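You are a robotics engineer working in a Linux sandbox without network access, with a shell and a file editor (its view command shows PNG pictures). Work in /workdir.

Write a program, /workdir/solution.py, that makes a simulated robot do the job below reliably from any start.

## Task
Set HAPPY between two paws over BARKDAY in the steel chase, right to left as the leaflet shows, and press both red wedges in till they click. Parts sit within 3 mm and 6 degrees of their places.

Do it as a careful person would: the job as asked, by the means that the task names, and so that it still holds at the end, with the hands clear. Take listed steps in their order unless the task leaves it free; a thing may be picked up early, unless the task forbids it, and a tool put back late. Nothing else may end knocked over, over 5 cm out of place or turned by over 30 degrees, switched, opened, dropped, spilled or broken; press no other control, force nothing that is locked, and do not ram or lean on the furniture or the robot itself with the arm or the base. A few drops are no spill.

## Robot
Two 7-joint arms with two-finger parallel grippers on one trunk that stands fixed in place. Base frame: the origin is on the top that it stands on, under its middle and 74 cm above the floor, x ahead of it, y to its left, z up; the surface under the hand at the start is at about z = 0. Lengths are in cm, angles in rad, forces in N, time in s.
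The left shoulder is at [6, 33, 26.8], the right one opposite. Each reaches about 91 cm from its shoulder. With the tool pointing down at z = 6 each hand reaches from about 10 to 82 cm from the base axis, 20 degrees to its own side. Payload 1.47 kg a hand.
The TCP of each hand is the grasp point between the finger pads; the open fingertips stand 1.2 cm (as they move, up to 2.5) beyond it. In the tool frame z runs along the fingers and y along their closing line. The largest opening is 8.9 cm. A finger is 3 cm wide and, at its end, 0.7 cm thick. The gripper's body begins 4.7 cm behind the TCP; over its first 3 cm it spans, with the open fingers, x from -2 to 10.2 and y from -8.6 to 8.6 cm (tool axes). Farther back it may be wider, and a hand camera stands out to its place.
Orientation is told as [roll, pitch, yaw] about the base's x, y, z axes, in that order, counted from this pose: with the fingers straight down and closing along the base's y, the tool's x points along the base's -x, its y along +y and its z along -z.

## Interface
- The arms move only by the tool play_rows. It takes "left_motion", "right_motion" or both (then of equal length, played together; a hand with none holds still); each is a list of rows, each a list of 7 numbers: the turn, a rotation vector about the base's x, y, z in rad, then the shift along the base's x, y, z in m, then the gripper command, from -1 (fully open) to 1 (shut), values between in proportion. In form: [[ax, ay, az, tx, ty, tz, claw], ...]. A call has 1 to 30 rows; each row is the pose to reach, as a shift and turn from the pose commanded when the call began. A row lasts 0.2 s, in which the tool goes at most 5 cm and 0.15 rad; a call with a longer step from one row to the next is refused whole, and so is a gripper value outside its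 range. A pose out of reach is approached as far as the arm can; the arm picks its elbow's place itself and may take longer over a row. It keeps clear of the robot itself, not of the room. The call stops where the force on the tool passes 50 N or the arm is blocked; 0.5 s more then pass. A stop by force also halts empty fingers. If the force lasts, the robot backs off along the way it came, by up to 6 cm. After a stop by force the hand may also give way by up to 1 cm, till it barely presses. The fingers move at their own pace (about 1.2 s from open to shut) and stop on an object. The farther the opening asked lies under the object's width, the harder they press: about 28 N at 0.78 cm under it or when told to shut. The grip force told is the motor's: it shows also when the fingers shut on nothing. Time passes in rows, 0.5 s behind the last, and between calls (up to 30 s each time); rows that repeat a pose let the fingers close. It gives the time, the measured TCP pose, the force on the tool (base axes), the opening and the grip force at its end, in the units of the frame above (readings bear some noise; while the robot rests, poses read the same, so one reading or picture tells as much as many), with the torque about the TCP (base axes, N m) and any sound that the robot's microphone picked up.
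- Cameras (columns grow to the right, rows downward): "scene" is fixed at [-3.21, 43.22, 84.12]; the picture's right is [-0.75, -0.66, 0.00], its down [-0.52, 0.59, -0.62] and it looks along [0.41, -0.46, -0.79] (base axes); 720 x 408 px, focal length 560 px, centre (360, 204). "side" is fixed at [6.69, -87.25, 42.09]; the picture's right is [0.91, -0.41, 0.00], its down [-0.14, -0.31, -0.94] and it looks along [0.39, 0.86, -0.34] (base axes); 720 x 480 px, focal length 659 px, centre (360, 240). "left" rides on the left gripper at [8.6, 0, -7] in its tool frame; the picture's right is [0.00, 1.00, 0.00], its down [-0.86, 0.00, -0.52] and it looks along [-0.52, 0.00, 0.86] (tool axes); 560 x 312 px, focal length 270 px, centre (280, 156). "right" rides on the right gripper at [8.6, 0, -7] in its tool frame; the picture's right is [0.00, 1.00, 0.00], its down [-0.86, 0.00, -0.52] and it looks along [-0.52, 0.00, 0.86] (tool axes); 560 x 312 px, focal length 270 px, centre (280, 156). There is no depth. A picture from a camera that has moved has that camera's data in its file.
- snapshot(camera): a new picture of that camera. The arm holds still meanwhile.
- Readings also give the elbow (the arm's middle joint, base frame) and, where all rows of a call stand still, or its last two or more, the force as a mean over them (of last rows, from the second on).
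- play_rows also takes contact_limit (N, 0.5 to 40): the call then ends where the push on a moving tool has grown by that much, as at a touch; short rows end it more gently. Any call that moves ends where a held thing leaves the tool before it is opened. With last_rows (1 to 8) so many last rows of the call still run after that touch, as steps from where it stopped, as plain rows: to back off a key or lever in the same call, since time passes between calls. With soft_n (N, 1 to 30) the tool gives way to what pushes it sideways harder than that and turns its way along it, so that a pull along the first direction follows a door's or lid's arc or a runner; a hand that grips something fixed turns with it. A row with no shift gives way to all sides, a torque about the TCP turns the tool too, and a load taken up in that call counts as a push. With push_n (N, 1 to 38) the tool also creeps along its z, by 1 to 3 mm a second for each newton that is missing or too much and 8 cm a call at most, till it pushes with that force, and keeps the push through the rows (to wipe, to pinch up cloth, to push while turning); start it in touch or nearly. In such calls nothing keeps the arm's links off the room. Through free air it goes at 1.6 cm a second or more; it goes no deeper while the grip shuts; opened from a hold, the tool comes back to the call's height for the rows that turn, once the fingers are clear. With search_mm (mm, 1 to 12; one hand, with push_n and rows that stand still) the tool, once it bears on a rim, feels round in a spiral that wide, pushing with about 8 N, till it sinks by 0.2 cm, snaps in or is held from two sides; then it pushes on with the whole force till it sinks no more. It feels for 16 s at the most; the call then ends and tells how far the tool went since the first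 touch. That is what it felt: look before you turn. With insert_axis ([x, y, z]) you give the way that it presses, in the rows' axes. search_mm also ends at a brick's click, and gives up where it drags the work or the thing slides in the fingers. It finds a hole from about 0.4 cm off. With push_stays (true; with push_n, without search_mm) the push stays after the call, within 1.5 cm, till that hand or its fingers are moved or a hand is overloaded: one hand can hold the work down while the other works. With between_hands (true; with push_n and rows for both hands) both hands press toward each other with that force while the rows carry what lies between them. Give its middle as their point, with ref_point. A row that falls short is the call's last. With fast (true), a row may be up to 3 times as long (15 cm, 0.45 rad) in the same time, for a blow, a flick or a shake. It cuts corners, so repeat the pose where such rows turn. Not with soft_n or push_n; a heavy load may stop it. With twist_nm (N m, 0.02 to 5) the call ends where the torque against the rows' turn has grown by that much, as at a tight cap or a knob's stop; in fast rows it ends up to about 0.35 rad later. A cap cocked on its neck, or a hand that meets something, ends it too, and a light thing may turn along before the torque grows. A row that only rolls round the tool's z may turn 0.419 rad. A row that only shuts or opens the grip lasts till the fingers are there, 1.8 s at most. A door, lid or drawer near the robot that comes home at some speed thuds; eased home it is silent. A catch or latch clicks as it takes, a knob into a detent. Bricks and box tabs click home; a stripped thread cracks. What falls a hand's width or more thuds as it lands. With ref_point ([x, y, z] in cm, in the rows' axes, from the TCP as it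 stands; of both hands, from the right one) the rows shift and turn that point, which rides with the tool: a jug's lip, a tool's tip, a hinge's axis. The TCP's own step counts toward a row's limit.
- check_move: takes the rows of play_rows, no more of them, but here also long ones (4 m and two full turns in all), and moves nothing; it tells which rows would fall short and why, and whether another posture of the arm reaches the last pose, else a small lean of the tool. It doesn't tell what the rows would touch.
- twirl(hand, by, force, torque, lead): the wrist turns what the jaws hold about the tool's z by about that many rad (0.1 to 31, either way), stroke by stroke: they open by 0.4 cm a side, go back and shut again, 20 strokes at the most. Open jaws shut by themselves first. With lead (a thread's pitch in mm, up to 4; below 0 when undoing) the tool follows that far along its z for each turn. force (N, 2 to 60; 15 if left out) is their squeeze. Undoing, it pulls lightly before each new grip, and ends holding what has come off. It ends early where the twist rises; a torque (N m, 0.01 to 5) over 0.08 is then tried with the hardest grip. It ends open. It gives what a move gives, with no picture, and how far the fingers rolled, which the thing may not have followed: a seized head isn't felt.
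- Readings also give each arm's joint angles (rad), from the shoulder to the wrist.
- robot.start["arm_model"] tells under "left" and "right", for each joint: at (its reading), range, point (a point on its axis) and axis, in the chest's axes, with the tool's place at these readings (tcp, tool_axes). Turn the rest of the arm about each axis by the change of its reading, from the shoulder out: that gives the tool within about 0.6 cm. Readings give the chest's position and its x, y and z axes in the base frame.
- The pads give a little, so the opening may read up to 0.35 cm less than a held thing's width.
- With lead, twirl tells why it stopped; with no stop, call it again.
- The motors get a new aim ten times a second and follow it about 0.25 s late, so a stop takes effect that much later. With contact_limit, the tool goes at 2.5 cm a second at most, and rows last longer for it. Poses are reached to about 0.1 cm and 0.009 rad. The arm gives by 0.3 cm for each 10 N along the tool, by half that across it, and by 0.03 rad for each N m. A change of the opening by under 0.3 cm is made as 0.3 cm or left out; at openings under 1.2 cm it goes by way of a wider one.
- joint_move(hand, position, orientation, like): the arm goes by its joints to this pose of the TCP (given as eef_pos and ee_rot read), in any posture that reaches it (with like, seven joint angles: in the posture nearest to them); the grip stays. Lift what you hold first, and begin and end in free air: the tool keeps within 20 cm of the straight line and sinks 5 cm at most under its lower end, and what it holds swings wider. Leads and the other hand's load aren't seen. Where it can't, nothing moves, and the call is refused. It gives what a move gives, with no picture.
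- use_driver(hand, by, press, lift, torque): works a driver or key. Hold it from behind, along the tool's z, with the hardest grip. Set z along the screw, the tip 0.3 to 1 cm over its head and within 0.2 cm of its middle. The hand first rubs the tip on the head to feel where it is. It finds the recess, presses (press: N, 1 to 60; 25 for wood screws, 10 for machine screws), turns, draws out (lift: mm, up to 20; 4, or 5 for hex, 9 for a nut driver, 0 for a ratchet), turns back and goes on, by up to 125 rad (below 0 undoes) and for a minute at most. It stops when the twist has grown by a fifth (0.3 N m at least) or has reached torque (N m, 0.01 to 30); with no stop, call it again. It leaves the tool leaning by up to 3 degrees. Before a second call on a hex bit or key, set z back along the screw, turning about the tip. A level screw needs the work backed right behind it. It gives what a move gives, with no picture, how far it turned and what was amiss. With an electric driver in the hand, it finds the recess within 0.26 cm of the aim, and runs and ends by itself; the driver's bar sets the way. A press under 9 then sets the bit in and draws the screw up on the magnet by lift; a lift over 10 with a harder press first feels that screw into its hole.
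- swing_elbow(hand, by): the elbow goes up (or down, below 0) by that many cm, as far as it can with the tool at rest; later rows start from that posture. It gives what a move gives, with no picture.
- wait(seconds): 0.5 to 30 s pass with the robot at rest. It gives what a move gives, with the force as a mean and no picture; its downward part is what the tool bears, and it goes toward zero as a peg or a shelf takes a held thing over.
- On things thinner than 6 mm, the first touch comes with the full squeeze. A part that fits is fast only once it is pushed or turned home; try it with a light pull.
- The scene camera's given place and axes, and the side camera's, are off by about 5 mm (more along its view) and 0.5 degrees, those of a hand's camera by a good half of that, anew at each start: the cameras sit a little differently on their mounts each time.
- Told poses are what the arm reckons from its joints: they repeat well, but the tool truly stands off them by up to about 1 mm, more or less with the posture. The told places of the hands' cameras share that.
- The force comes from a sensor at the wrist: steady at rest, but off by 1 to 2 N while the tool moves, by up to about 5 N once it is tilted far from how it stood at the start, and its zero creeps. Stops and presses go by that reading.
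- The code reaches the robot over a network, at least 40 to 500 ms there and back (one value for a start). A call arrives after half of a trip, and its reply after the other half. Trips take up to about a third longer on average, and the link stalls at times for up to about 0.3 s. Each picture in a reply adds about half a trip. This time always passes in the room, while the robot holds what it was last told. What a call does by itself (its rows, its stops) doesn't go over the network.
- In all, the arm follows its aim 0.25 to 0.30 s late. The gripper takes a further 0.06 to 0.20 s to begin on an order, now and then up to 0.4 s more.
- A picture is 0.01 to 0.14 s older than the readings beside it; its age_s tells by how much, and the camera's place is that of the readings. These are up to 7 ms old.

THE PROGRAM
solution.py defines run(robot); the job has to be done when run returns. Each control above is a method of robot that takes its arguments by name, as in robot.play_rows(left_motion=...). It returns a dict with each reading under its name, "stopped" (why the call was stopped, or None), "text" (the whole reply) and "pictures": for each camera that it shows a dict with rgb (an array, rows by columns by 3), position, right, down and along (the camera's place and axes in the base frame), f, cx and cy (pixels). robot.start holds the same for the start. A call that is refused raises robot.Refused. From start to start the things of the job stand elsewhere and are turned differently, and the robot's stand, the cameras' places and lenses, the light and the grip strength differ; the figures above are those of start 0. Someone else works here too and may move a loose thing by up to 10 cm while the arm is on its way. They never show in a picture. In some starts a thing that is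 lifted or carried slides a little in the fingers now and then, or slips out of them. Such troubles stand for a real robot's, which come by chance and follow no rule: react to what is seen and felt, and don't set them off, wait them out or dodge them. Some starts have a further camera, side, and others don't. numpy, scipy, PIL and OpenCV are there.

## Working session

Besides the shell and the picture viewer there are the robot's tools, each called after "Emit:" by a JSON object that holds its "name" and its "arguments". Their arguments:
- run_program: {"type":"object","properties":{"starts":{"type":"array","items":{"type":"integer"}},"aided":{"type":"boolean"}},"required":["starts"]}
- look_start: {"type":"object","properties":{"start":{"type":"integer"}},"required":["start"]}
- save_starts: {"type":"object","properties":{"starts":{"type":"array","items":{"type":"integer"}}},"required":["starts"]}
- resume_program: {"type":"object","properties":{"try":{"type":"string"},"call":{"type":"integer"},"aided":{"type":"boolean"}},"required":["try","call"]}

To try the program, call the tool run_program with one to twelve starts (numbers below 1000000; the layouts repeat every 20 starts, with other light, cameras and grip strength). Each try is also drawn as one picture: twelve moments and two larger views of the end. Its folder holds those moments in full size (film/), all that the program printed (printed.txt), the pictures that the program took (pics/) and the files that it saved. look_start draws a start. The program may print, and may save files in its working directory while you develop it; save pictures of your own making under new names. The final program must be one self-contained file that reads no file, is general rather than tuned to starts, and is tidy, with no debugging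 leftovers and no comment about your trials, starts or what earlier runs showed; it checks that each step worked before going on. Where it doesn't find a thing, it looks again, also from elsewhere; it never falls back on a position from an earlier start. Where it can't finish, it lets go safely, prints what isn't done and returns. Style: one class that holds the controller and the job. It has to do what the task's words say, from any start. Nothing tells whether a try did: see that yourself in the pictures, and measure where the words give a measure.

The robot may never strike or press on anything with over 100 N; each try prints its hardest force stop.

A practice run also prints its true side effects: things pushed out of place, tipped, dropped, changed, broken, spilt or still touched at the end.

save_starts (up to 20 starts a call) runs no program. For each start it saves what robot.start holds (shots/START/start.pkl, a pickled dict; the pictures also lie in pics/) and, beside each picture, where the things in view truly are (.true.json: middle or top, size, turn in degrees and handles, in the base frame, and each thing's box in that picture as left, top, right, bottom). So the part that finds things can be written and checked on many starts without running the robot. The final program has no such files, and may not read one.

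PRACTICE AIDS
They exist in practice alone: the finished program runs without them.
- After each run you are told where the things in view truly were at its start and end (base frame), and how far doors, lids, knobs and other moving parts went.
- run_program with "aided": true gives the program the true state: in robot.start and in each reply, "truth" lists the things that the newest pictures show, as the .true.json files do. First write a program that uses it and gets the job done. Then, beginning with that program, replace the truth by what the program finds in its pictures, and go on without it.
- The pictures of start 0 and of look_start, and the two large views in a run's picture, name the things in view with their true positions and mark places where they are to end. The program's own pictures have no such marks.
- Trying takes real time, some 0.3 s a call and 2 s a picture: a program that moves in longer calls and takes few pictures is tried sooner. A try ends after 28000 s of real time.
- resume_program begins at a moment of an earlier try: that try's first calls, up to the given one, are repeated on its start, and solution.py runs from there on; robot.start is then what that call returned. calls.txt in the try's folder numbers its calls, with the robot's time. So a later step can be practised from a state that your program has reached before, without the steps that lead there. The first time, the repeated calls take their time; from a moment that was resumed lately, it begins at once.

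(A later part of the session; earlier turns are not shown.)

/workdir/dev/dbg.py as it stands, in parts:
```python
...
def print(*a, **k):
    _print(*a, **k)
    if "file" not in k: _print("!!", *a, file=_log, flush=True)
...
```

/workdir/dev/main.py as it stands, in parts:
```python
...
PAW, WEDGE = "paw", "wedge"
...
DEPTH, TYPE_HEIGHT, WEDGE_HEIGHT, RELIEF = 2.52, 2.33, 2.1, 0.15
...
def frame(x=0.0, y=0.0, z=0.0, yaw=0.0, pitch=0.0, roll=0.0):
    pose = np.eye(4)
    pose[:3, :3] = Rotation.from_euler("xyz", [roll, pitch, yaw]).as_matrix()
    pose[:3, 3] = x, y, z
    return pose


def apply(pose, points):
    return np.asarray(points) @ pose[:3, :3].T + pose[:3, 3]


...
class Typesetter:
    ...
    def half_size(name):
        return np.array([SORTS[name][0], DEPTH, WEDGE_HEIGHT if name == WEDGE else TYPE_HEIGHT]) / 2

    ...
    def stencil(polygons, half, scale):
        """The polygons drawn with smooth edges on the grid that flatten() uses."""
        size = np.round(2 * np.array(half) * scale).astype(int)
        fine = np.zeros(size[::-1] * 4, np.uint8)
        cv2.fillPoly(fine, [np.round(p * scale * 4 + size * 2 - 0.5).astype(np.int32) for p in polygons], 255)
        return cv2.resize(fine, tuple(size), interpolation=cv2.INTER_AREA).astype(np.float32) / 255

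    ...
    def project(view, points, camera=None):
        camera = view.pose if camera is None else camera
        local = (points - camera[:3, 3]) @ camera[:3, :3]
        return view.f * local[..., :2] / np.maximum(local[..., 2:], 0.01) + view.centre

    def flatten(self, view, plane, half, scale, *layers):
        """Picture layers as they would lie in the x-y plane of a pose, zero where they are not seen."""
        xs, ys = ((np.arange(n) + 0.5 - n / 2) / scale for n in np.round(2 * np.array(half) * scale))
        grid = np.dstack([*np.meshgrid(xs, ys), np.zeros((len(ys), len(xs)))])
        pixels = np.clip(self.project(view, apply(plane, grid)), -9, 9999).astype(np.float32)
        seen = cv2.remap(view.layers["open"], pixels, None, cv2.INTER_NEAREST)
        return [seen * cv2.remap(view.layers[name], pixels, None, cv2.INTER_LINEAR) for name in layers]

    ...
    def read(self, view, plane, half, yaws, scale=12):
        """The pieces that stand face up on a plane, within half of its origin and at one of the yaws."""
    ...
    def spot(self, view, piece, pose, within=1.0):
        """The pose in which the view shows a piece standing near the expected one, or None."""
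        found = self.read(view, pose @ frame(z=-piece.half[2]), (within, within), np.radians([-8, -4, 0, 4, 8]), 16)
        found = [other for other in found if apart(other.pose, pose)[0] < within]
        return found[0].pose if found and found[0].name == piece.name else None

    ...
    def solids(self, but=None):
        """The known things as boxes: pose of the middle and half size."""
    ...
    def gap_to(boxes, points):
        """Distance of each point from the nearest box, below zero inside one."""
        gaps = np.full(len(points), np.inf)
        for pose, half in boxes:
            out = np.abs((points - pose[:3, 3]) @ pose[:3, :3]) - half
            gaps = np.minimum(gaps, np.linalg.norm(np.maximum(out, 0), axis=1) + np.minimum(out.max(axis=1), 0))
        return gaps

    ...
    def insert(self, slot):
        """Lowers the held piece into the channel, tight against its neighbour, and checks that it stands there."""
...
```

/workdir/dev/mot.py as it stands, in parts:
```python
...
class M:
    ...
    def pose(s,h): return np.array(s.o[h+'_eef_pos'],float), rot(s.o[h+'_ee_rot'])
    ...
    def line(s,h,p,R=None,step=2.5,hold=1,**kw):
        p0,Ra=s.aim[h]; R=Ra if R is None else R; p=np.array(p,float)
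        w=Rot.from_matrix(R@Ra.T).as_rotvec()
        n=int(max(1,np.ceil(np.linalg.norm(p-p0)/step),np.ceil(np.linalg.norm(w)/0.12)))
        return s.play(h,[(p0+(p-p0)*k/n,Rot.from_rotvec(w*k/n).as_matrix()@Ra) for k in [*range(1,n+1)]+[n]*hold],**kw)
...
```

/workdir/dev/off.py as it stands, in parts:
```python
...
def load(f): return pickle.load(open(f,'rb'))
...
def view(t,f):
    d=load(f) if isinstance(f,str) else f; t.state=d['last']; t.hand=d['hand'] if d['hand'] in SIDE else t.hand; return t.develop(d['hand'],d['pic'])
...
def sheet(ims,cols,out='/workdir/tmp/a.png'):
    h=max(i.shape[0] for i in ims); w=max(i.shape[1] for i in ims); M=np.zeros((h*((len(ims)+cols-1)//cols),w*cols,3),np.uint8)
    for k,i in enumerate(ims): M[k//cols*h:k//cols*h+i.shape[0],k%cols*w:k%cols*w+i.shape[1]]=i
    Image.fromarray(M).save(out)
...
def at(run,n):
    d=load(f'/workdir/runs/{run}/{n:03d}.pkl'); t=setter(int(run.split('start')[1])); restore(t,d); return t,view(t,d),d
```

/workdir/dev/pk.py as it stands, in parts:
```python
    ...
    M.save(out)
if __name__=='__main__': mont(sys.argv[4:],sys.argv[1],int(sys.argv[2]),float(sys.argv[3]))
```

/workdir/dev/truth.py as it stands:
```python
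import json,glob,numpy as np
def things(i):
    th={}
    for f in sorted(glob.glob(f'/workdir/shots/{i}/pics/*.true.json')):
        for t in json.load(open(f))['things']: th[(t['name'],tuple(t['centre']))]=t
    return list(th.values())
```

Emit:
{"name": "run_program", "arguments": {"starts": [32,33,24,27], "aided": true}}

```text
start 32: the program ran to its end; ended at 493 s after 292 calls; force stops 0; side effects: none; picture: runs/018_start32/film.png
truly, at the start (base frame, cm): steel type chase middle [20.4, -15.9, 0.9], turned -85.0 degrees; paw print type middle [20.1, 9.5, 3.6], turned -94.0 degrees; letter h type middle [24.2, -47.7, 3.6], turned -90.0 degrees; letter a type middle [19.8, 5.3, 3.6], turned -94.0 degrees; letter p type middle [14.4, 14.1, 3.6], turned -94.0 degrees; letter p type middle [24.3, -35.1, 3.6], turned -90.0 degrees; letter y type middle [21.0, 22.0, 3.6], turned -94.0 degrees; paw print type middle [18.4, -30.9, 3.6], turned -90.0 degrees; letter b type middle [20.4, 13.7, 3.6], turned -94.0 degrees; letter a type middle [13.8, 5.7, 3.6], turned -94.0 degrees; letter r type middle [18.3, -39.3, 3.6], turned -90.0 degrees; letter k type middle [15.0, 22.5, 3.6], turned -94.0 degrees; letter d type middle [24.4, -30.9, 3.6], turned -90.0 degrees; letter a type middle [24.3, -43.5, 3.6], turned -90.0 degrees; letter y type middle [18.3, -43.5, 3.6], turned -90.0 degrees; red locking wedge middle [14.1, 9.9, 3.5], turned -94.0 degrees
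truly, at the end (base frame, cm): steel type chase middle [20.4, -15.9, 0.9], turned -85.0 degrees; paw print type middle [23.4, -22.7, 1.9], turned -85.0 degrees; letter h type middle [23.2, -20.5, 1.9], turned -85.0 degrees; letter a type middle [23.0, -18.4, 1.9], turned -85.0 degrees; letter p type middle [22.8, -16.4, 1.9], turned -85.0 degrees; letter p type middle [22.7, -14.5, 1.9], turned -84.0 degrees; letter y type middle [40.0, -37.6, 1.3], turned 111.0 degrees; paw print type middle [18.3, -30.9, 3.6], turned -91.0 degrees; letter b type middle [18.6, -22.6, 2.0], turned -85.0 degrees; letter a type middle [17.3, 9.7, 4.3], turned -91.0 degrees; letter r type middle [18.3, -39.3, 3.6], turned -91.0 degrees; letter k type middle [15.0, 22.5, 3.6], turned -94.0 degrees; letter d type middle [24.3, -30.9, 3.6], turned -91.0 degrees; letter a type middle [24.2, -43.5, 3.6], turned -91.0 degrees; letter y type middle [18.2, -43.5, 3.6], turned -91.0 degrees; red locking wedge middle [14.0, 9.9, 3.5], turned -94.0 degrees
failed the arm fell short
failed the arm fell short
no plan
no plan
no plan

start 33: the program ran to its end; ended at 531 s after 319 calls; force stops 0; side effects: none; picture: runs/018_start33/film.png
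truly, at the start (base frame, cm): steel type chase middle [27.8, -20.3, 0.9], turned -81.0 degrees; paw print type middle [25.0, 6.4, 3.6], turned -56.0 degrees; letter h type middle [31.4, -55.3, 3.6], turned -72.0 degrees; letter a type middle [27.4, 3.0, 3.6], turned -56.0 degrees; letter p type middle [17.7, 6.5, 3.6], turned -56.0 degrees; letter p type middle [27.6, -43.4, 3.6], turned -72.0 degrees; letter y type middle [17.9, 16.8, 3.6], turned -56.0 degrees; paw print type middle [20.5, -41.2, 3.6], turned -72.0 degrees; letter b type middle [22.6, 9.9, 3.6], turned -56.0 degrees; letter a type middle [22.5, -0.4, 3.6], turned -56.0 degrees; letter r type middle [23.1, -49.2, 3.6], turned -72.0 degrees; letter k type middle [12.9, 13.4, 3.6], turned -56.0 degrees; letter d type middle [26.3, -39.4, 3.6], turned -72.0 degrees; letter a type middle [30.1, -51.3, 3.6], turned -72.0 degrees; letter y type middle [24.4, -53.2, 3.6], turned -72.0 degrees; red locking wedge middle [20.1, 3.0, 3.5], turned -56.0 degrees
truly, at the end (base frame, cm): steel type chase middle [27.8, -20.3, 0.9], turned -81.0 degrees; paw print type middle [31.3, -26.8, 1.9], turned -81.0 degrees; letter h type middle [30.9, -24.6, 1.9], turned -81.0 degrees; letter a type middle [30.6, -22.5, 1.9], turned -81.0 degrees; letter p type middle [30.3, -20.5, 1.9], turned -81.0 degrees; letter p type middle [30.0, -18.6, 1.9], turned -81.0 degrees; letter y type middle [17.8, 16.8, 3.6], turned -56.0 degrees; paw print type middle [20.5, -41.2, 3.6], turned -72.0 degrees; letter b type middle [22.6, 9.8, 3.6], turned -56.0 degrees; letter a type middle [37.9, -15.3, 1.1], turned -151.0 degrees; letter r type middle [23.1, -49.2, 3.6], turned -72.0 degrees; letter k type middle [12.9,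 13.4, 3.6], turned -56.0 degrees; letter d type middle [26.2, -39.4, 3.6], turned -72.0 degrees; letter a type middle [21.9, -13.1, 2.9], turned -149.0 degrees; letter y type middle [24.4, -53.2, 3.6], turned -72.0 degrees; red locking wedge middle [25.0, -7.7, 1.1], turned -86.0 degrees
failed The truth value of an array with more than one element is ambiguous. Use a.any()
no plan
failed stopped in row 20 (right hand): the held thing left the tool; the commanded pose

start 24: the program ran to its end; ended at 569 s after 337 calls; force stops 0; side effects: none; picture: runs/018_start24/film.png
truly, at the start (base frame, cm): steel type chase middle [22.6, -14.7, 0.9], turned 93.0 degrees; paw print type middle [24.5, 10.2, 3.6], turned -72.0 degrees; letter h type middle [29.5, -50.6, 3.6], turned -94.0 degrees; letter a type middle [25.8, 6.2, 3.6], turned -72.0 degrees; letter p type middle [17.4, 12.3, 3.6], turned -72.0 degrees; letter p type middle [30.4, -38.1, 3.6], turned -94.0 degrees; letter y type middle [20.5, 22.1, 3.6], turned -72.0 degrees; paw print type middle [24.7, -33.5, 3.6], turned -94.0 degrees; letter b type middle [23.1, 14.2, 3.6], turned -72.0 degrees; letter a type middle [20.1, 4.3, 3.6], turned -72.0 degrees; letter r type middle [24.1, -41.8, 3.6], turned -94.0 degrees; letter k type middle [14.8, 20.2, 3.6], turned -72.0 degrees; letter d type middle [30.7, -33.9, 3.6], turned -94.0 degrees; letter a type middle [29.8, -46.4, 3.6], turned -94.0 degrees; letter y type middle [23.8, -46.0, 3.6], turned -94.0 degrees; red locking wedge middle [18.8, 8.3, 3.5], turned -72.0 degrees
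truly, at the end (base frame, cm): steel type chase middle [22.6, -14.7, 0.9], turned 93.0 degrees; paw print type middle [19.9, -7.9, 1.9], turned 92.0 degrees; letter h type middle [20.0, -10.1, 1.9], turned 92.0 degrees; letter a type middle [20.1, -12.3, 1.9], turned 93.0 degrees; letter p type middle [42.0, 27.8, 1.0], turned -83.0 degrees; letter p type middle [30.4, -38.1, 3.6], turned -94.0 degrees; letter y type middle [20.5, 22.1, 3.6], turned -72.0 degrees; paw print type middle [24.7, -33.5, 3.6], turned -94.0 degrees; letter b type middle [20.6, -21.6, 2.3], turned 95.0 degrees; letter a type middle [19.9, 4.3, 4.0], turned -159.0 degrees; letter r type middle [25.0, -20.9, 2.3], turned 18.0 degrees; letter k type middle [14.8, 20.2, 3.6], turned -72.0 degrees; letter d type middle [26.7, -44.8, 4.4], turned -6.0 degrees; letter a type middle [29.8, -46.4, 3.6], turned -94.0 degrees; letter y type middle [23.8, -46.0, 3.6], turned -94.0 degrees; red locking wedge middle [18.7, 8.3, 3.5], turned -72.0 degrees
no plan

start 27: the program ran to its end; ended at 606 s after 344 calls; force stops 0; side effects: none; picture: runs/018_start27/film.png
truly, at the start (base frame, cm): steel type chase middle [25.5, -0.6, 0.9], turned 149.0 degrees; paw print type middle [22.9, 19.4, 3.6], turned -104.0 degrees; letter h type middle [24.2, -36.0, 3.6], turned -104.0 degrees; letter a type middle [21.9, 15.4, 3.6], turned -104.0 degrees; letter p type middle [18.2, 25.0, 3.6], turned -104.0 degrees; letter p type middle [27.2, -23.7, 3.6], turned -104.0 degrees; letter y type middle [26.1, 31.6, 3.6], turned -104.0 degrees; paw print type middle [22.3, -18.2, 3.6], turned -104.0 degrees; letter b type middle [24.0, 23.5, 3.6], turned -104.0 degrees; letter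 a type middle [16.1, 16.9, 3.6], turned -104.0 degrees; letter r type middle [20.3, -26.4, 3.6], turned -104.0 degrees; letter k type middle [20.3, 33.1, 3.6], turned -104.0 degrees; letter d type middle [28.2, -19.7, 3.6], turned -104.0 degrees; letter a type middle [25.2, -31.9, 3.6], turned -104.0 degrees; letter y type middle [19.3, -30.5, 3.6], turned -104.0 degrees; red locking wedge middle [17.1, 20.9, 3.5], turned -104.0 degrees
truly, at the end (base frame, cm): steel type chase middle [25.5, -0.6, 0.9], turned 149.0 degrees; paw print type middle [18.3, 0.9, 1.9], turned 149.0 degrees; letter h type middle [20.2, -0.2, 1.9], turned 149.0 degrees; letter a type middle [22.0, -1.3, 1.9], turned 149.0 degrees; letter p type middle [23.8, -2.4, 1.9], turned 149.0 degrees; letter p type middle [25.4, -3.3, 1.9], turned 149.0 degrees; letter y type middle [29.0, 18.8, 1.1], turned 105.0 degrees; paw print type middle [10.9, -6.9, 1.2], turned -21.0 degrees; letter b type middle [24.0, 23.4, 3.6], turned -105.0 degrees; letter a type middle [16.1, 16.8, 3.6], turned -104.0 degrees; letter r type middle [20.3, -26.4, 3.6], turned -104.0 degrees; letter k type middle [20.3, 33.1, 3.6], turned -105.0 degrees; letter d type middle [28.2, -19.7, 3.6], turned -104.0 degrees; letter a type middle [25.2, -31.9, 3.6], turned -104.0 degrees; letter y type middle [23.8, -10.9, 1.2], turned -142.0 degrees; red locking wedge middle [17.1, 20.9, 3.5], turned -105.0 degrees
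failed The truth value of an array with more than one element is ambiguous. Use a.any()
no plan
no plan
```

```bash
cd /workdir; grep -B4 "^!! failed the arm" runs/018_start32/log.txt | cut -c1-220; for d in runs/018_*; do echo $d; grep "CHECK" $d/log.txt | cut -c1-260 | head -5; grep "^DROP\|^END" $d/log.txt | tr '\n' ' '; echo; done
```

```text
   read E:0.92/1.00
   spot [ 0.09 -0.    0.   -0.38]
#220 382.2 l pick>straight [14.92 18.8   9.42] [-0.01  0.   -1.64] F [0.3, 0.0, -0.2] op 3.64 j3 -0.8  left hand out of reach, approached as far as the arm can: row 2 (row 2: joint 4, 7 at its end (1 is at the shoulder);
#221 383.6 l feed>shift>straight [15.1  18.69  8.87] [-0.    0.   -1.64] F [0.2, 0.0, 0.0] op 3.64 j3 -0.8  left hand out of reach, approached as far as the arm can: row 4 (row 4: joint 4, 7 at its end (1 is at the shoul
!! failed the arm fell short
--
   read E:0.91/1.00
   spot [-0.   -0.    0.    0.25]
#227 388.6 l pick>straight [14.84 18.81  9.43] [-0.01  0.   -1.64] F [0.4, 0.0, -0.1] op 3.64 j3 -0.8  left hand out of reach, approached as far as the arm can: row 2 (row 2: joint 4, 7 at its end (1 is at the shoulder);
#228 390.0 l feed>shift>straight [14.92 18.67  8.85] [-0.01  0.01 -1.65] F [0.3, 0.2, -0.1] op 3.64 j3 -0.8  left hand out of reach, approached as far as the arm can: row 4 (row 4: joint 4, 7 at its end (1 is at the shou
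!! failed the arm fell short
runs/018_start24
#295 CHECK way_to 17 right hand would fall short: row 6, 7, 8, 9, 10, 11, 12, 13, 14, 15, 16, 17 (row 6: joint 1 at its end (1 is at the shoulder); short by 0.2 cm and 0.052 rad; another posture of the arm reaches the last pose)
#296 CHECK way_to 23 right hand would fall short: row 21, 22, 23 (row 21: joint 1 at its end (1 is at the shoulder); short by 0.0 cm and 0.07 rad; another posture of the arm reaches the last pose)
#297 CHECK way_to 23 right hand would fall short: row 21, 22, 23 (row 21: joint 1 at its end (1 is at the shoulder); short by 0.6 cm and 0.052 rad; another posture of the arm reaches the last pose)
#298 CHECK way_to 24 right hand would fall short: row 22, 23, 24 (row 22: joint 1 at its end (1 is at the shoulder); short by 1.0 cm and 0.035 rad; another posture of the arm reaches the last pose)
#299 CHECK way_to 29 right hand would fall short: row 27, 28, 29 (row 27: joint 1 at its end (1 is at the shoulder); short by 2.0 cm and 0.035 rad; another posture of the arm reaches the last pose)
DROP W [19.   -9.69  2.5 ] 27 END 31 DROP B [ 19.57 -20.63   2.5 ] 33 END 36 DROP F [33.   0.   2.5] 38 END 42 DROP P [37.  22.   2.5] 44 END 46 DROP R [ 30.21 -34.2    2.5 ] 48 END 52 DROP A [19.63  4.73  2.5 ] 54 END 58 DROP D [ 25.81 -47.02   2.5 ] 60 END 64 
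runs/018_start27
DROP paw [18.52 -0.16  2.5 ] 35 END 39 DROP O [30.86 -5.6   2.5 ] 41 END 45 DROP Y [33.  26.   2.5] 48 END 52 DROP Y [ 24.79 -20.06   2.5 ] 54 END 58 DROP W [15.81 18.09  2.5 ] 60 END 62 
runs/018_start32
DROP B [ 21.58 -22.58   2.5 ] 35 END 37 DROP Y [ 37.  -40.    2.5] 41 END 45 DROP A [17.84  8.41  2.5 ] 47 END 51 
runs/018_start33
DROP A [ 29.69 -24.32   2.5 ] 31 END 35 DROP A [ 23.72 -13.36   2.5 ] 37 END 41 DROP F [15.  -8.   2.5] 43 END 47 DROP W [47.   4.   2.5] 49 END 53 DROP wedge [20.15  1.63  2.5 ] 56 END 60 
```

```bash
cd /workdir; export PYTHONPATH=dev:$PYTHONPATH; cat > dev/drops.py <<'EOF'
from off import *
import re
def drops():
    out=[]
    for f in sorted(glob.glob('/workdir/runs/*/log.txt')):
        run=f.split('/')[-2]
        for m in re.finditer(r'^DROP (\w+) \[(.*?)\] (\d+)\n.*?^END (\d+)',open(f).read(),re.S|re.M):
            out.append(Record(run=run,name=m[1],point=np.array(m[2].split(),float),pics=list(range(int(m[3]),int(m[4])+1))))
    return out
def views(D):
    t,_,d=at(D.run,D.pics[0]); vs=[]
    for n in D.pics:
        d=load(f'/workdir/runs/{D.run}/{n:03d}.pkl'); v=view(t,d); v.rgb=d['pic']['rgb']; v.truth=d['truth']; vs.append(v)
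    return t,vs
def crop(t,v,point,size=220,s=1.2):
    u=np.round(t.project(v,np.array(point))).astype(int)
    im=np.pad(v.rgb,((400,400),(400,400),(0,0)))[400+u[1]-size//2:400+u[1]+size//2,400+u[0]-size//2:400+u[0]+size//2][::-1,::-1]
    return cv2.resize(np.clip(im*1.25,0,255).astype(np.uint8),None,fx=s,fy=s,interpolation=cv2.INTER_CUBIC)
EOF
python - <<'EOF'
from drops import *
Ds=drops(); print(len(Ds))
ims=[]
for k,D in enumerate(Ds):
    t,vs=views(D)
    im=crop(t,vs[min(2,len(vs)-1)],D.point,260,1.0); cv2.putText(im,f'{k} {D.name}',(3,14),0,0.5,(255,255,0)); ims.append(im)
sheet(ims,5)
EOF
```

```text
20
```

View /workdir/tmp/a.png

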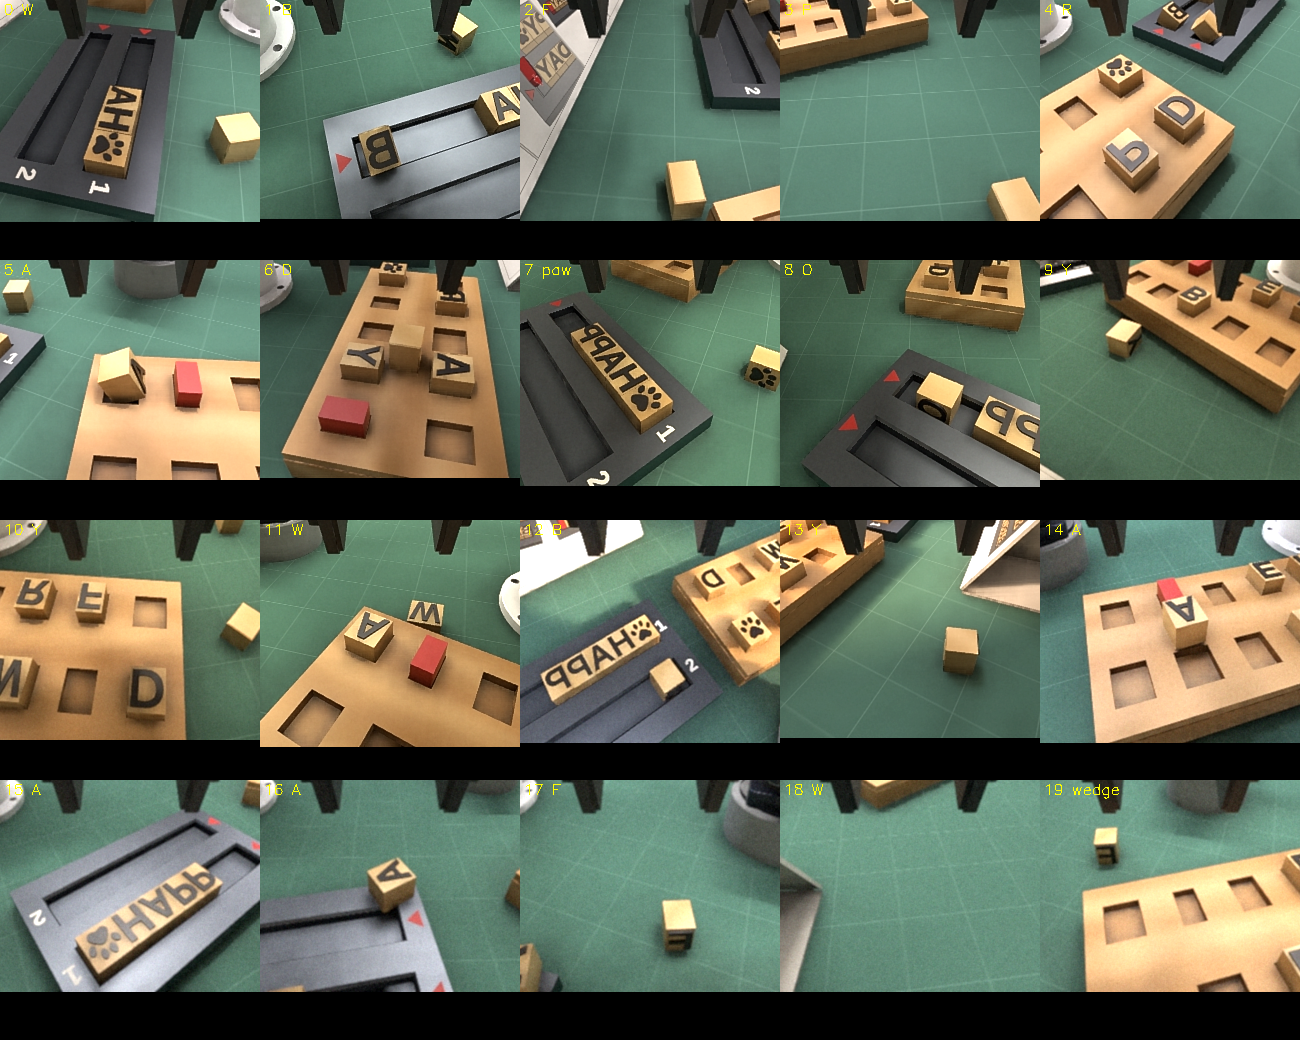

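```bash
cd /workdir; export PYTHONPATH=dev:$PYTHONPATH; python - <<'EOF'
from drops import *
Ds=drops(); ims=[]
D=Ds[19]; t,vs=views(D)
for v in vs: ims.append(crop(t,v,[25.0,-7.7,1.1],80,3))
for k in (5,6,14):
    D=Ds[k]; t,vs=views(D)
    p={5:[19.9,4.3,4.0],6:[26.7,-44.8,4.4],14:[17.3,9.7,4.3]}[k]
    for v in vs: ims.append(crop(t,v,p,120,2))
sheet(ims,5)
EOF
```

```text
(no output)
```

View /workdir/tmp/a.png

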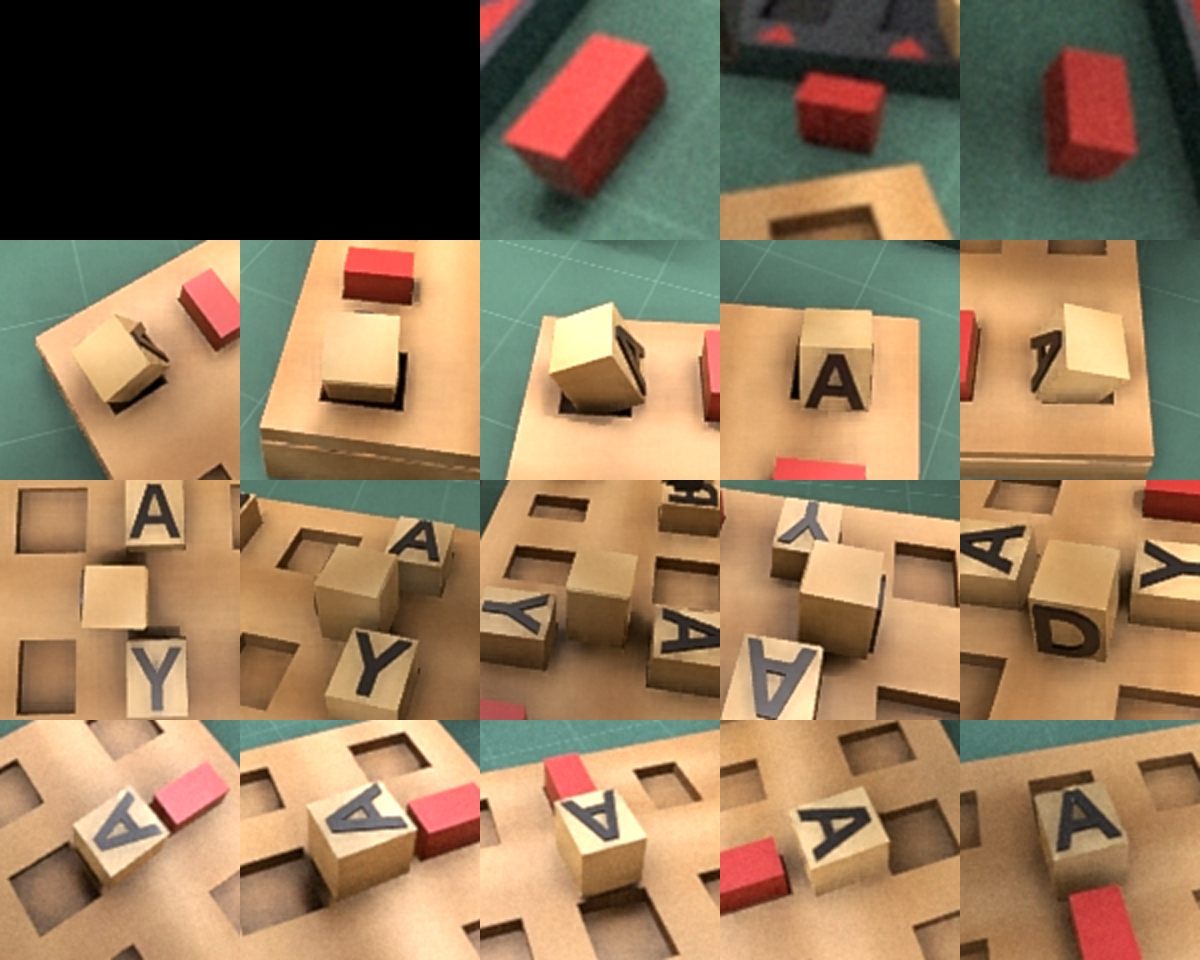

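```bash
cd /workdir; export PYTHONPATH=dev:$PYTHONPATH; cat > tmp/loc.py <<'EOF'
from drops import *
from itertools import combinations
CUBE = Rotation.create_group("O").as_matrix()
rng = np.random.default_rng(0)
def field(v, eps=0.035, s=0.9):
    tones = np.log(cv2.GaussianBlur(v.rgb.astype(np.float32), (0,0), s) + 25)
    g = (cv2.Sobel(tones, -1, 1, 0) + 1j*cv2.Sobel(tones, -1, 0, 1)) / 8
    q = (g**2).sum(2) / ((np.abs(g)**2).sum(2) + eps**2) * v.layers['open']
    return np.dstack([q.real, q.imag]).astype(np.float32)
def lookup(img, px):
    h, w = img.shape[:2]
    return img[np.clip(np.round(px[...,1]), 0, h-1).astype(int), np.clip(np.round(px[...,0]), 0, w-1).astype(int)]
SIGNS = np.array(list(product((-1,1),repeat=3)))
PAIRS = np.array([(a,b) for a,b in combinations(range(8),2) if (SIGNS[a]!=SIGNS[b]).sum()==1])
def score(t, vs, fields, half, pos, rot):
    total, weight = 0, 1e-6
    corners = pos[:,None] + np.einsum('nij,kj->nki', rot, SIGNS*half)
    mid = (SIGNS[PAIRS[:,0]] + SIGNS[PAIRS[:,1]]) / 2
    for v, f in zip(vs, fields):
        eye = np.einsum('ni,nij->nj', v.pose[:3,3]-pos, rot)
        shown = (eye[:,None]*mid > half).any(2)
        px = t.project(v, corners).astype(np.float32)
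        a, d = px[:,PAIRS[:,0]], px[:,PAIRS[:,1]]-px[:,PAIRS[:,0]]
        q = sum(lookup(f, a + k*d) for k in (0.2,0.5,0.8))/3
        L = np.hypot(d[...,0],d[...,1]) + 1e-6
        s = -(q[...,0]*(d[...,0]**2-d[...,1]**2) + q[...,1]*2*d[...,0]*d[...,1])/L
        total = total + (s*shown).sum(1); weight = weight + (L*shown*lookup(v.layers['open'], a+d/2)).sum(1)
    return total/weight
def likely(t, vs, pts, layer):
    pieces=[b for b in t.solids() if max(b[1])<2]
    gap = t.gap_to(t.solids(), pts)
    pts = pts[(gap>0.1) & (np.minimum(gap, pts[:,2])<1.8) & (t.gap_to(pieces, pts)>0.7)]
    seen=0; col=0
    for v in vs:
        px=t.project(v,pts); op=v.layers['open'].copy(); op[[0,-1]]=0; op[:,[0,-1]]=0
        s=lookup(op,px); seen=seen+s; col=col+s*(lookup(cv2.GaussianBlur(v.layers[layer],(0,0),6),px)>0.3)
    return pts[(col>=2)&(col>0.7*seen)]
def search(t, vs, name, point, R=6, N=60000):
    half = t.half_size(name) - [0,0,0 if name==WEDGE else RELIEF/2]
    for v in vs:
        v.layers['open'][[0,-1]]=0; v.layers['open'][:,[0,-1]]=0
    pts = likely(t, vs, rng.uniform([point[0]-R,point[1]-R,0.6],[point[0]+R,point[1]+R,6.5],(200000,3)), 'red' if name==WEDGE else 'wood')
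    if not len(pts): return None
    pos = pts[rng.integers(len(pts),size=N)]
    rot = Rotation.from_euler('xz', np.c_[rng.uniform(-.8,.8,N)*(rng.random(N)<.6), rng.uniform(0,2*np.pi,N)]).as_matrix() @ CUBE[rng.integers(24,size=N)]
    F=[field(v) for v in vs]
    for blur,keep,step in ((3.5,400,.25),(2.5,100,.2),(1.5,30,.12),(0.7,10,.06)):
        fs=[cv2.GaussianBlur(f,(0,0),blur) for f in F]
        s=score(t,vs,fs,half,pos,rot); k=np.argsort(-s)[:keep]; pos,rot,s=pos[k],rot[k],s[k]
        for it in range(6):
            M=4000//keep
            p=pos[:,None]+rng.normal(0,step*.7,(keep,M,3)); r=Rotation.from_rotvec(rng.normal(0,step*.5,(keep*M,3))).as_matrix().reshape(keep,M,3,3)@rot[:,None]
            p[:,0],r[:,0]=pos,rot
            s2=score(t,vs,fs,half,p.reshape(-1,3),r.reshape(-1,3,3)).reshape(keep,M); b=s2.argmax(1); i=np.arange(keep)
            pos,rot,s=p[i,b],r[i,b],s2[i,b]
    k=s.argmax(); P=frame(*pos[k]); P[:3,:3]=rot[k]
    return P,s[k],half,len(pts)
def draw(t,v,P,half,size=110,s=1.6):
    c=copy.copy(v); im=crop(t,v,P[:3,3],size,s); u0=np.round(t.project(v,P[:3,3]))
    px=(size-1-(t.project(v,apply(P,SIGNS*half))-u0+size//2)+.5)*s-.5
    for a,b in PAIRS: cv2.line(im,tuple(np.round(px[a]).astype(int).tolist()),tuple(np.round(px[b]).astype(int).tolist()),(0,255,255),1)
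    return im
TRUE={0:None,1:(20.6,-21.6,2.3),3:(42,27.8,1),5:(19.9,4.3,4),6:(26.7,-44.8,4.4),4:(25,-20.9,2.3),7:(10.9,-6.9,1.2),9:(29,18.8,1.1),10:(23.8,-10.9,1.2),12:(18.6,-22.6,2),13:(40,-37.6,1.3),14:(17.3,9.7,4.3),15:(37.9,-15.3,1.1),16:(21.9,-13.1,2.9),19:(25,-7.7,1.1)}
if __name__=='__main__':
    ims=[]
    for k,D in enumerate(drops()):
        t,vs=views(D); t0=time.time()
        pt=np.array(TRUE[k])+[2,-2,0] if TRUE.get(k) else D.point
        o=search(t,vs,D.name,pt)
        if o is None: print(k,D.name,None); continue
        P,s,half,n=o
        print(k,D.name,len(vs),'n',n,'score %.2f'%s,P[:3,3],'tilt %.0f'%np.degrees(np.arccos(np.abs(P[2,:3]).max())),TRUE.get(k),'%.1fs'%(time.time()-t0))
        v=max(vs,key=lambda v:-np.linalg.norm(t.project(v,P[:3,3])-v.centre)); im=draw(t,v,P,half); cv2.putText(im,f'{k}',(3,14),0,0.5,(255,255,0)); ims.append(im)
    sheet(ims,7)
EOF
python tmp/loc.py
```

```text
0 W 5 n 1937 score 0.72 [19.89 -7.79  1.94] tilt 1 None 2.8s
1 B 4 n 2714 score 0.82 [ 20.64 -21.71   2.29] tilt 28 (20.6, -21.6, 2.3) 2.4s
2 F 5 n 6322 score 0.93 [30.59  3.43  1.24] tilt 2 None 2.5s
3 P 3 n 1842 score 1.07 [42.2  28.01  1.07] tilt 14 (42, 27.8, 1) 1.8s
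4 R 5 n 6557 score 0.84 [ 24.95 -20.96   2.45] tilt 42 (25, -20.9, 2.3) 2.6s
5 A 5 n 25827 score 0.71 [19.97  4.4   4.03] tilt 27 (19.9, 4.3, 4) 2.5s
6 D 5 n 53003 score 0.72 [ 26.75 -44.75   4.38] tilt 1 (26.7, -44.8, 4.4) 2.4s
7 paw 5 n 1258 score 0.86 [10.89 -6.96  1.16] tilt 1 (10.9, -6.9, 1.2) 2.5s
8 O 5 n 4653 score 0.82 [28.8  -5.37  1.88] tilt 1 None 2.7s
9 Y 5 n 12237 score 0.91 [28.98 18.87  1.13] tilt 3 (29, 18.8, 1.1) 2.4s
10 Y 5 n 15711 score 0.94 [ 23.87 -10.75   1.17] tilt 2 (23.8, -10.9, 1.2) 2.7s
11 W 3 n 36075 score 0.68 [10.91 20.09  1.26] tilt 15 None 1.8s
12 B 3 n 18321 score 0.83 [ 18.47 -22.65   2.04] tilt 6 (18.6, -22.6, 2) 2.1s
13 Y 5 n 2255 score 0.88 [ 39.78 -37.6    1.36] tilt 0 (40, -37.6, 1.3) 2.7s
14 A 5 n 42538 score 0.75 [17.29  9.67  4.16] tilt 1 (17.3, 9.7, 4.3) 2.6s
15 A 5 n 3104 score 0.90 [ 37.79 -15.41   1.12] tilt 4 (37.9, -15.3, 1.1) 2.5s
16 A 5 n 4512 score 0.84 [ 21.88 -13.18   2.89] tilt 1 (21.9, -13.1, 2.9) 2.7s
17 F 5 n 4483 score 0.87 [14.67 -6.09  1.32] tilt 2 None 2.0s
18 W None
19 wedge 5 n 1749 score 0.83 [24.98 -7.86  1.24] tilt 8 (25, -7.7, 1.1) 2.3s
```

View /workdir/tmp/a.png

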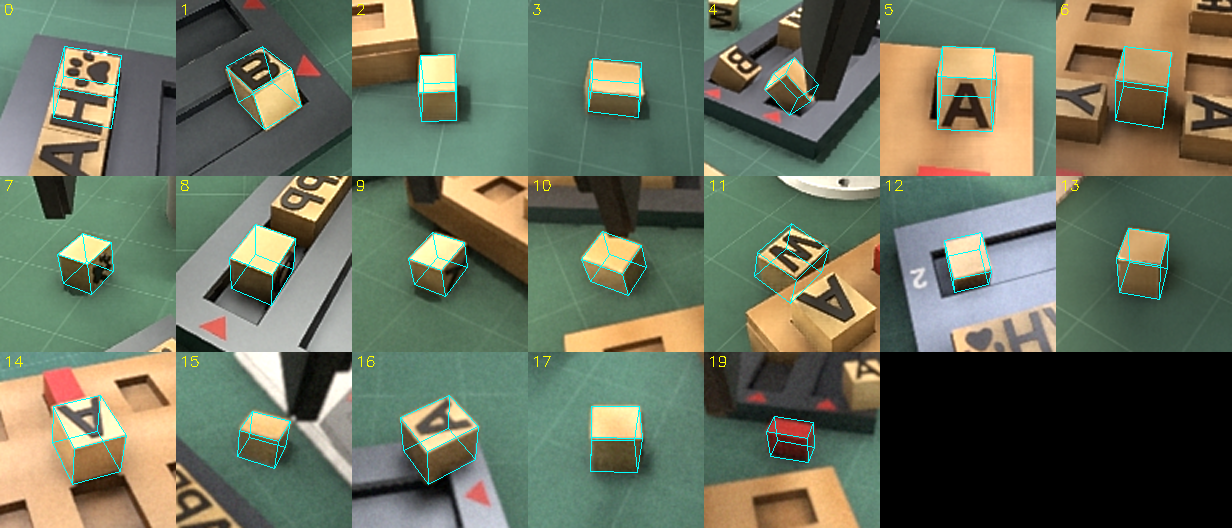

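```bash
cd /workdir; export PYTHONPATH=dev:$PYTHONPATH; cat > tmp/loc2.py <<'EOF'
import sys; sys.path.insert(0,'/workdir/tmp')
from loc import *
import loc
def glyph(t, vs, P):
    out=[]
    for R in CUBE:
        Q=P.copy(); Q[:3,:3]=P[:3,:3]@R
        def facing(v):
            e=v.pose[:3,3]-Q[:3,3]; return e@Q[:3,2]/np.linalg.norm(e)*t.flatten(v,Q,(1,1),2,'open')[0].min()
        v=max(vs,key=facing)
        if facing(v)<0.35: continue
        for layer in ('ink','dark'):
          im=t.flatten(v,Q@frame(z=1.2),(1.65,1.65),12,layer)[0]
          for name,f in t.faces.items():
            if name!=WEDGE:
                st=t.stencil(f.polygons,f.window,12)
                out.append((layer,cv2.matchTemplate(im,st,cv2.TM_CCOEFF_NORMED).max(),name,facing(v),Q[2,2]))
    return [sorted([o for o in out if o[0]==l],key=lambda o:-o[1]) for l in ('ink','dark')]
res={}
for k,D in enumerate(drops()):
    if k in (0,18,19): continue
    t,vs=views(D)
    pt=np.array(TRUE[k])+[2,-2,0] if TRUE.get(k) else D.point
    P,s,half,n=search(t,vs,D.name,pt,N=30000); res[k]=P
    for v in vs: v.layers['dark']=-np.log(cv2.GaussianBlur(v.rgb[...,0].astype(np.float32),(0,0),0.6)+20)
    g=glyph(t,vs,P)
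    print(k,D.name,' || '.join(' '.join(f'{o[2]}:{o[1]:.2f}(f{o[3]:.1f} up{o[4]:.1f})' for o in gg[:3]) for gg in g))
pickle.dump(res,open('tmp/P.pkl','wb'))
EOF
python tmp/loc2.py
```

```text
1 B B:0.89(f1.0 up0.9) B:0.67(f1.0 up0.9) E:0.66(f1.0 up0.9) || B:0.92(f1.0 up0.9) B:0.70(f1.0 up0.9) E:0.68(f1.0 up0.9)
2 F F:0.52(f0.5 up0.0) P:0.51(f0.5 up0.0) P:0.51(f0.5 up0.0) || F:0.56(f0.5 up0.0) P:0.54(f0.5 up0.0) F:0.52(f0.5 up0.0)
3 P F:0.43(f0.6 up-0.2) P:0.41(f0.5 up0.2) P:0.41(f0.6 up-0.2) || F:0.45(f0.6 up-0.2) P:0.44(f0.5 up0.2) P:0.43(f0.6 up-0.2)
4 R F:0.53(f0.7 up-0.1) F:0.47(f0.7 up0.7) P:0.47(f0.7 up-0.1) || F:0.57(f0.7 up-0.1) P:0.52(f0.7 up-0.1) F:0.48(f0.7 up0.7)
5 A E:0.63(f0.9 up0.9) F:0.59(f0.9 up0.9) E:0.56(f0.9 up0.9) || E:0.62(f0.9 up0.9) F:0.61(f0.9 up0.9) E:0.57(f0.9 up0.9)
6 D D:0.86(f0.6 up0.0) O:0.77(f0.6 up0.0) O:0.76(f0.6 up0.0) || D:0.87(f0.6 up0.0) O:0.78(f0.6 up0.0) O:0.77(f0.6 up0.0)
7 paw paw:0.79(f0.8 up0.0) R:0.45(f0.8 up0.0) W:0.45(f0.8 up0.0) || paw:0.89(f0.8 up0.0) F:0.52(f0.6 up-0.0) W:0.51(f0.8 up0.0)
8 O O:0.66(f0.6 up0.0) O:0.66(f0.6 up0.0) D:0.64(f0.6 up0.0) || O:0.65(f0.6 up0.0) O:0.64(f0.6 up0.0) B:0.63(f0.6 up0.0)
9 Y Y:0.61(f0.7 up0.0) F:0.52(f0.7 up0.0) D:0.51(f0.7 up0.0) || Y:0.74(f0.7 up0.0) P:0.56(f0.7 up0.0) F:0.53(f0.7 up0.0)
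10 Y P:0.49(f0.6 up0.0) F:0.46(f0.6 up0.0) F:0.46(f0.6 up0.0) || F:0.48(f0.6 up0.0) P:0.46(f0.6 up0.0) F:0.42(f0.9 up1.0)
11 W W:0.92(f1.0 up1.0) E:0.58(f1.0 up1.0) P:0.51(f0.5 up-0.0) || W:0.92(f1.0 up1.0) E:0.56(f1.0 up1.0) P:0.52(f0.5 up-0.0)
12 B P:0.55(f0.4 up-0.1) F:0.49(f0.9 up1.0) F:0.48(f0.4 up-0.1) || P:0.53(f0.4 up-0.1) F:0.51(f0.4 up-0.1) Y:0.50(f0.4 up-0.1)
13 Y F:0.51(f0.6 up-0.0) F:0.50(f0.4 up-0.0) F:0.49(f0.7 up0.0) || F:0.59(f0.6 up-0.0) F:0.52(f0.7 up0.0) F:0.50(f0.5 up0.0)
14 A A:0.94(f1.0 up1.0) Y:0.68(f1.0 up1.0) Y:0.55(f0.5 up0.0) || A:0.93(f1.0 up1.0) Y:0.66(f1.0 up1.0) Y:0.61(f0.6 up0.0)
15 A F:0.44(f0.8 up-0.0) P:0.42(f0.8 up-0.0) F:0.42(f0.4 up0.1) || F:0.42(f0.4 up0.1) P:0.41(f0.8 up-0.0) F:0.40(f0.8 up-0.0)
16 A A:0.90(f0.9 up1.0) Y:0.63(f0.9 up1.0) F:0.43(f0.5 up0.0) || A:0.91(f0.9 up1.0) Y:0.62(f0.9 up1.0) P:0.44(f0.6 up-0.0)
17 F F:0.71(f0.5 up-0.0) E:0.60(f0.5 up-0.0) H:0.59(f0.5 up-0.0) || F:0.68(f0.5 up-0.0) E:0.67(f0.5 up-0.0) P:0.59(f0.5 up-0.0)
```

```bash
cd /workdir; export PYTHONPATH=dev:$PYTHONPATH; grep -l "PLAN wedge.*goal \[" runs/*/log.txt; python - <<'EOF'
import sys; sys.path.insert(0,'/workdir/tmp')
from loc import *
D=drops()[19]; t,vs=views(D)
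P=frame(25.0,-7.75,1.05,np.radians(-86)); ims=[]
for v in vs[2:]:
    ims.append(crop(t,v,P[:3,3],60,5))
for v in vs[2:]:
    ims.append(draw(t,v,P,t.half_size(WEDGE),60,5))
sheet(ims,3)
print([ (x) for x in vs[3].truth if 'wedge' in x['name']])
EOF
```

```text
runs/014_start23/log.txt
runs/014_start26/log.txt
runs/014_start27/log.txt
runs/014_start38/log.txt
[{'name': 'red locking wedge', 'centre': [25.0, -7.7, 1.1], 'size': [1.4, 2.5, 2.1], 'yaw': -86.0, 'tilt': 0, 'foot_top_z': [0.0, 2.1]}]
```

View /workdir/tmp/a.png

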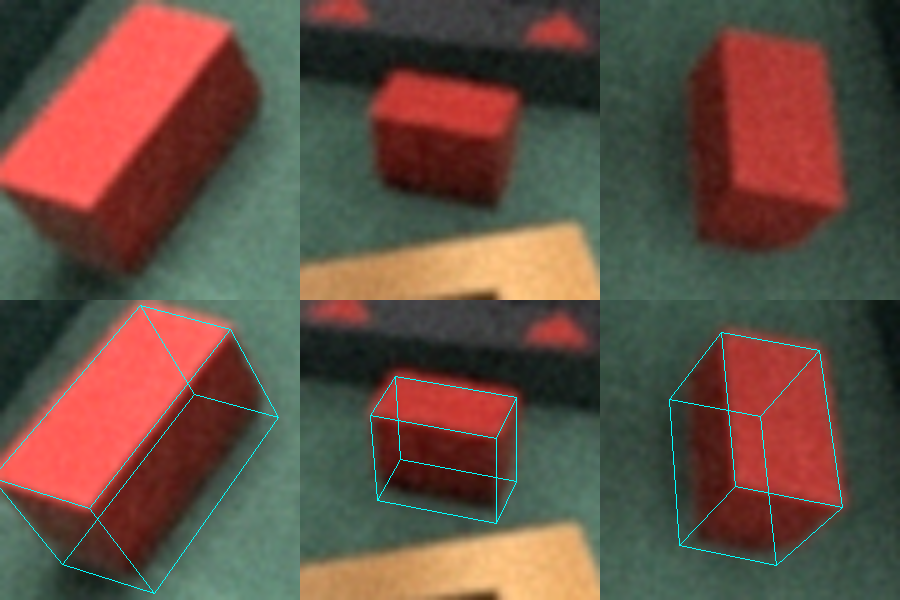

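```bash
cd /workdir; export PYTHONPATH=dev:$PYTHONPATH; python - <<'EOF'
import sys; sys.path.insert(0,'/workdir/tmp')
from loc import *
ims=[]
for run in ('014_start23','014_start26','014_start27','014_start38'):
    for f in sorted(glob.glob(f'runs/{run}/*.pkl')):
        d=load(f)
        w=[p for p in d['self']['stock'] if p.name==WEDGE and p.pose[2,3]<1.5]
        if w and 'pick' in d['who']:
            t,v,d=at(run,int(f[-7:-4])); v.rgb=d['pic']['rgb']
            P=t.spot(v,w[0],w[0].pose)
            if P is None: continue
            e=apply(np.linalg.inv(P),v.pose[:3,3]); print(f,e)
            ims.append(draw(t,v,P,t.half_size(WEDGE),100,2.5))
sheet(ims[:8],4)
EOF
```

```text
runs/014_start23/069.pkl [ 7.8   0.08 16.08]
runs/014_start26/067.pkl [-9.54  0.3  16.61]
runs/014_start27/086.pkl [-10.05   0.21  16.65]
runs/014_start27/091.pkl [-10.13  -0.1   16.63]
runs/014_start38/066.pkl [-9.6  -0.17 16.68]
```

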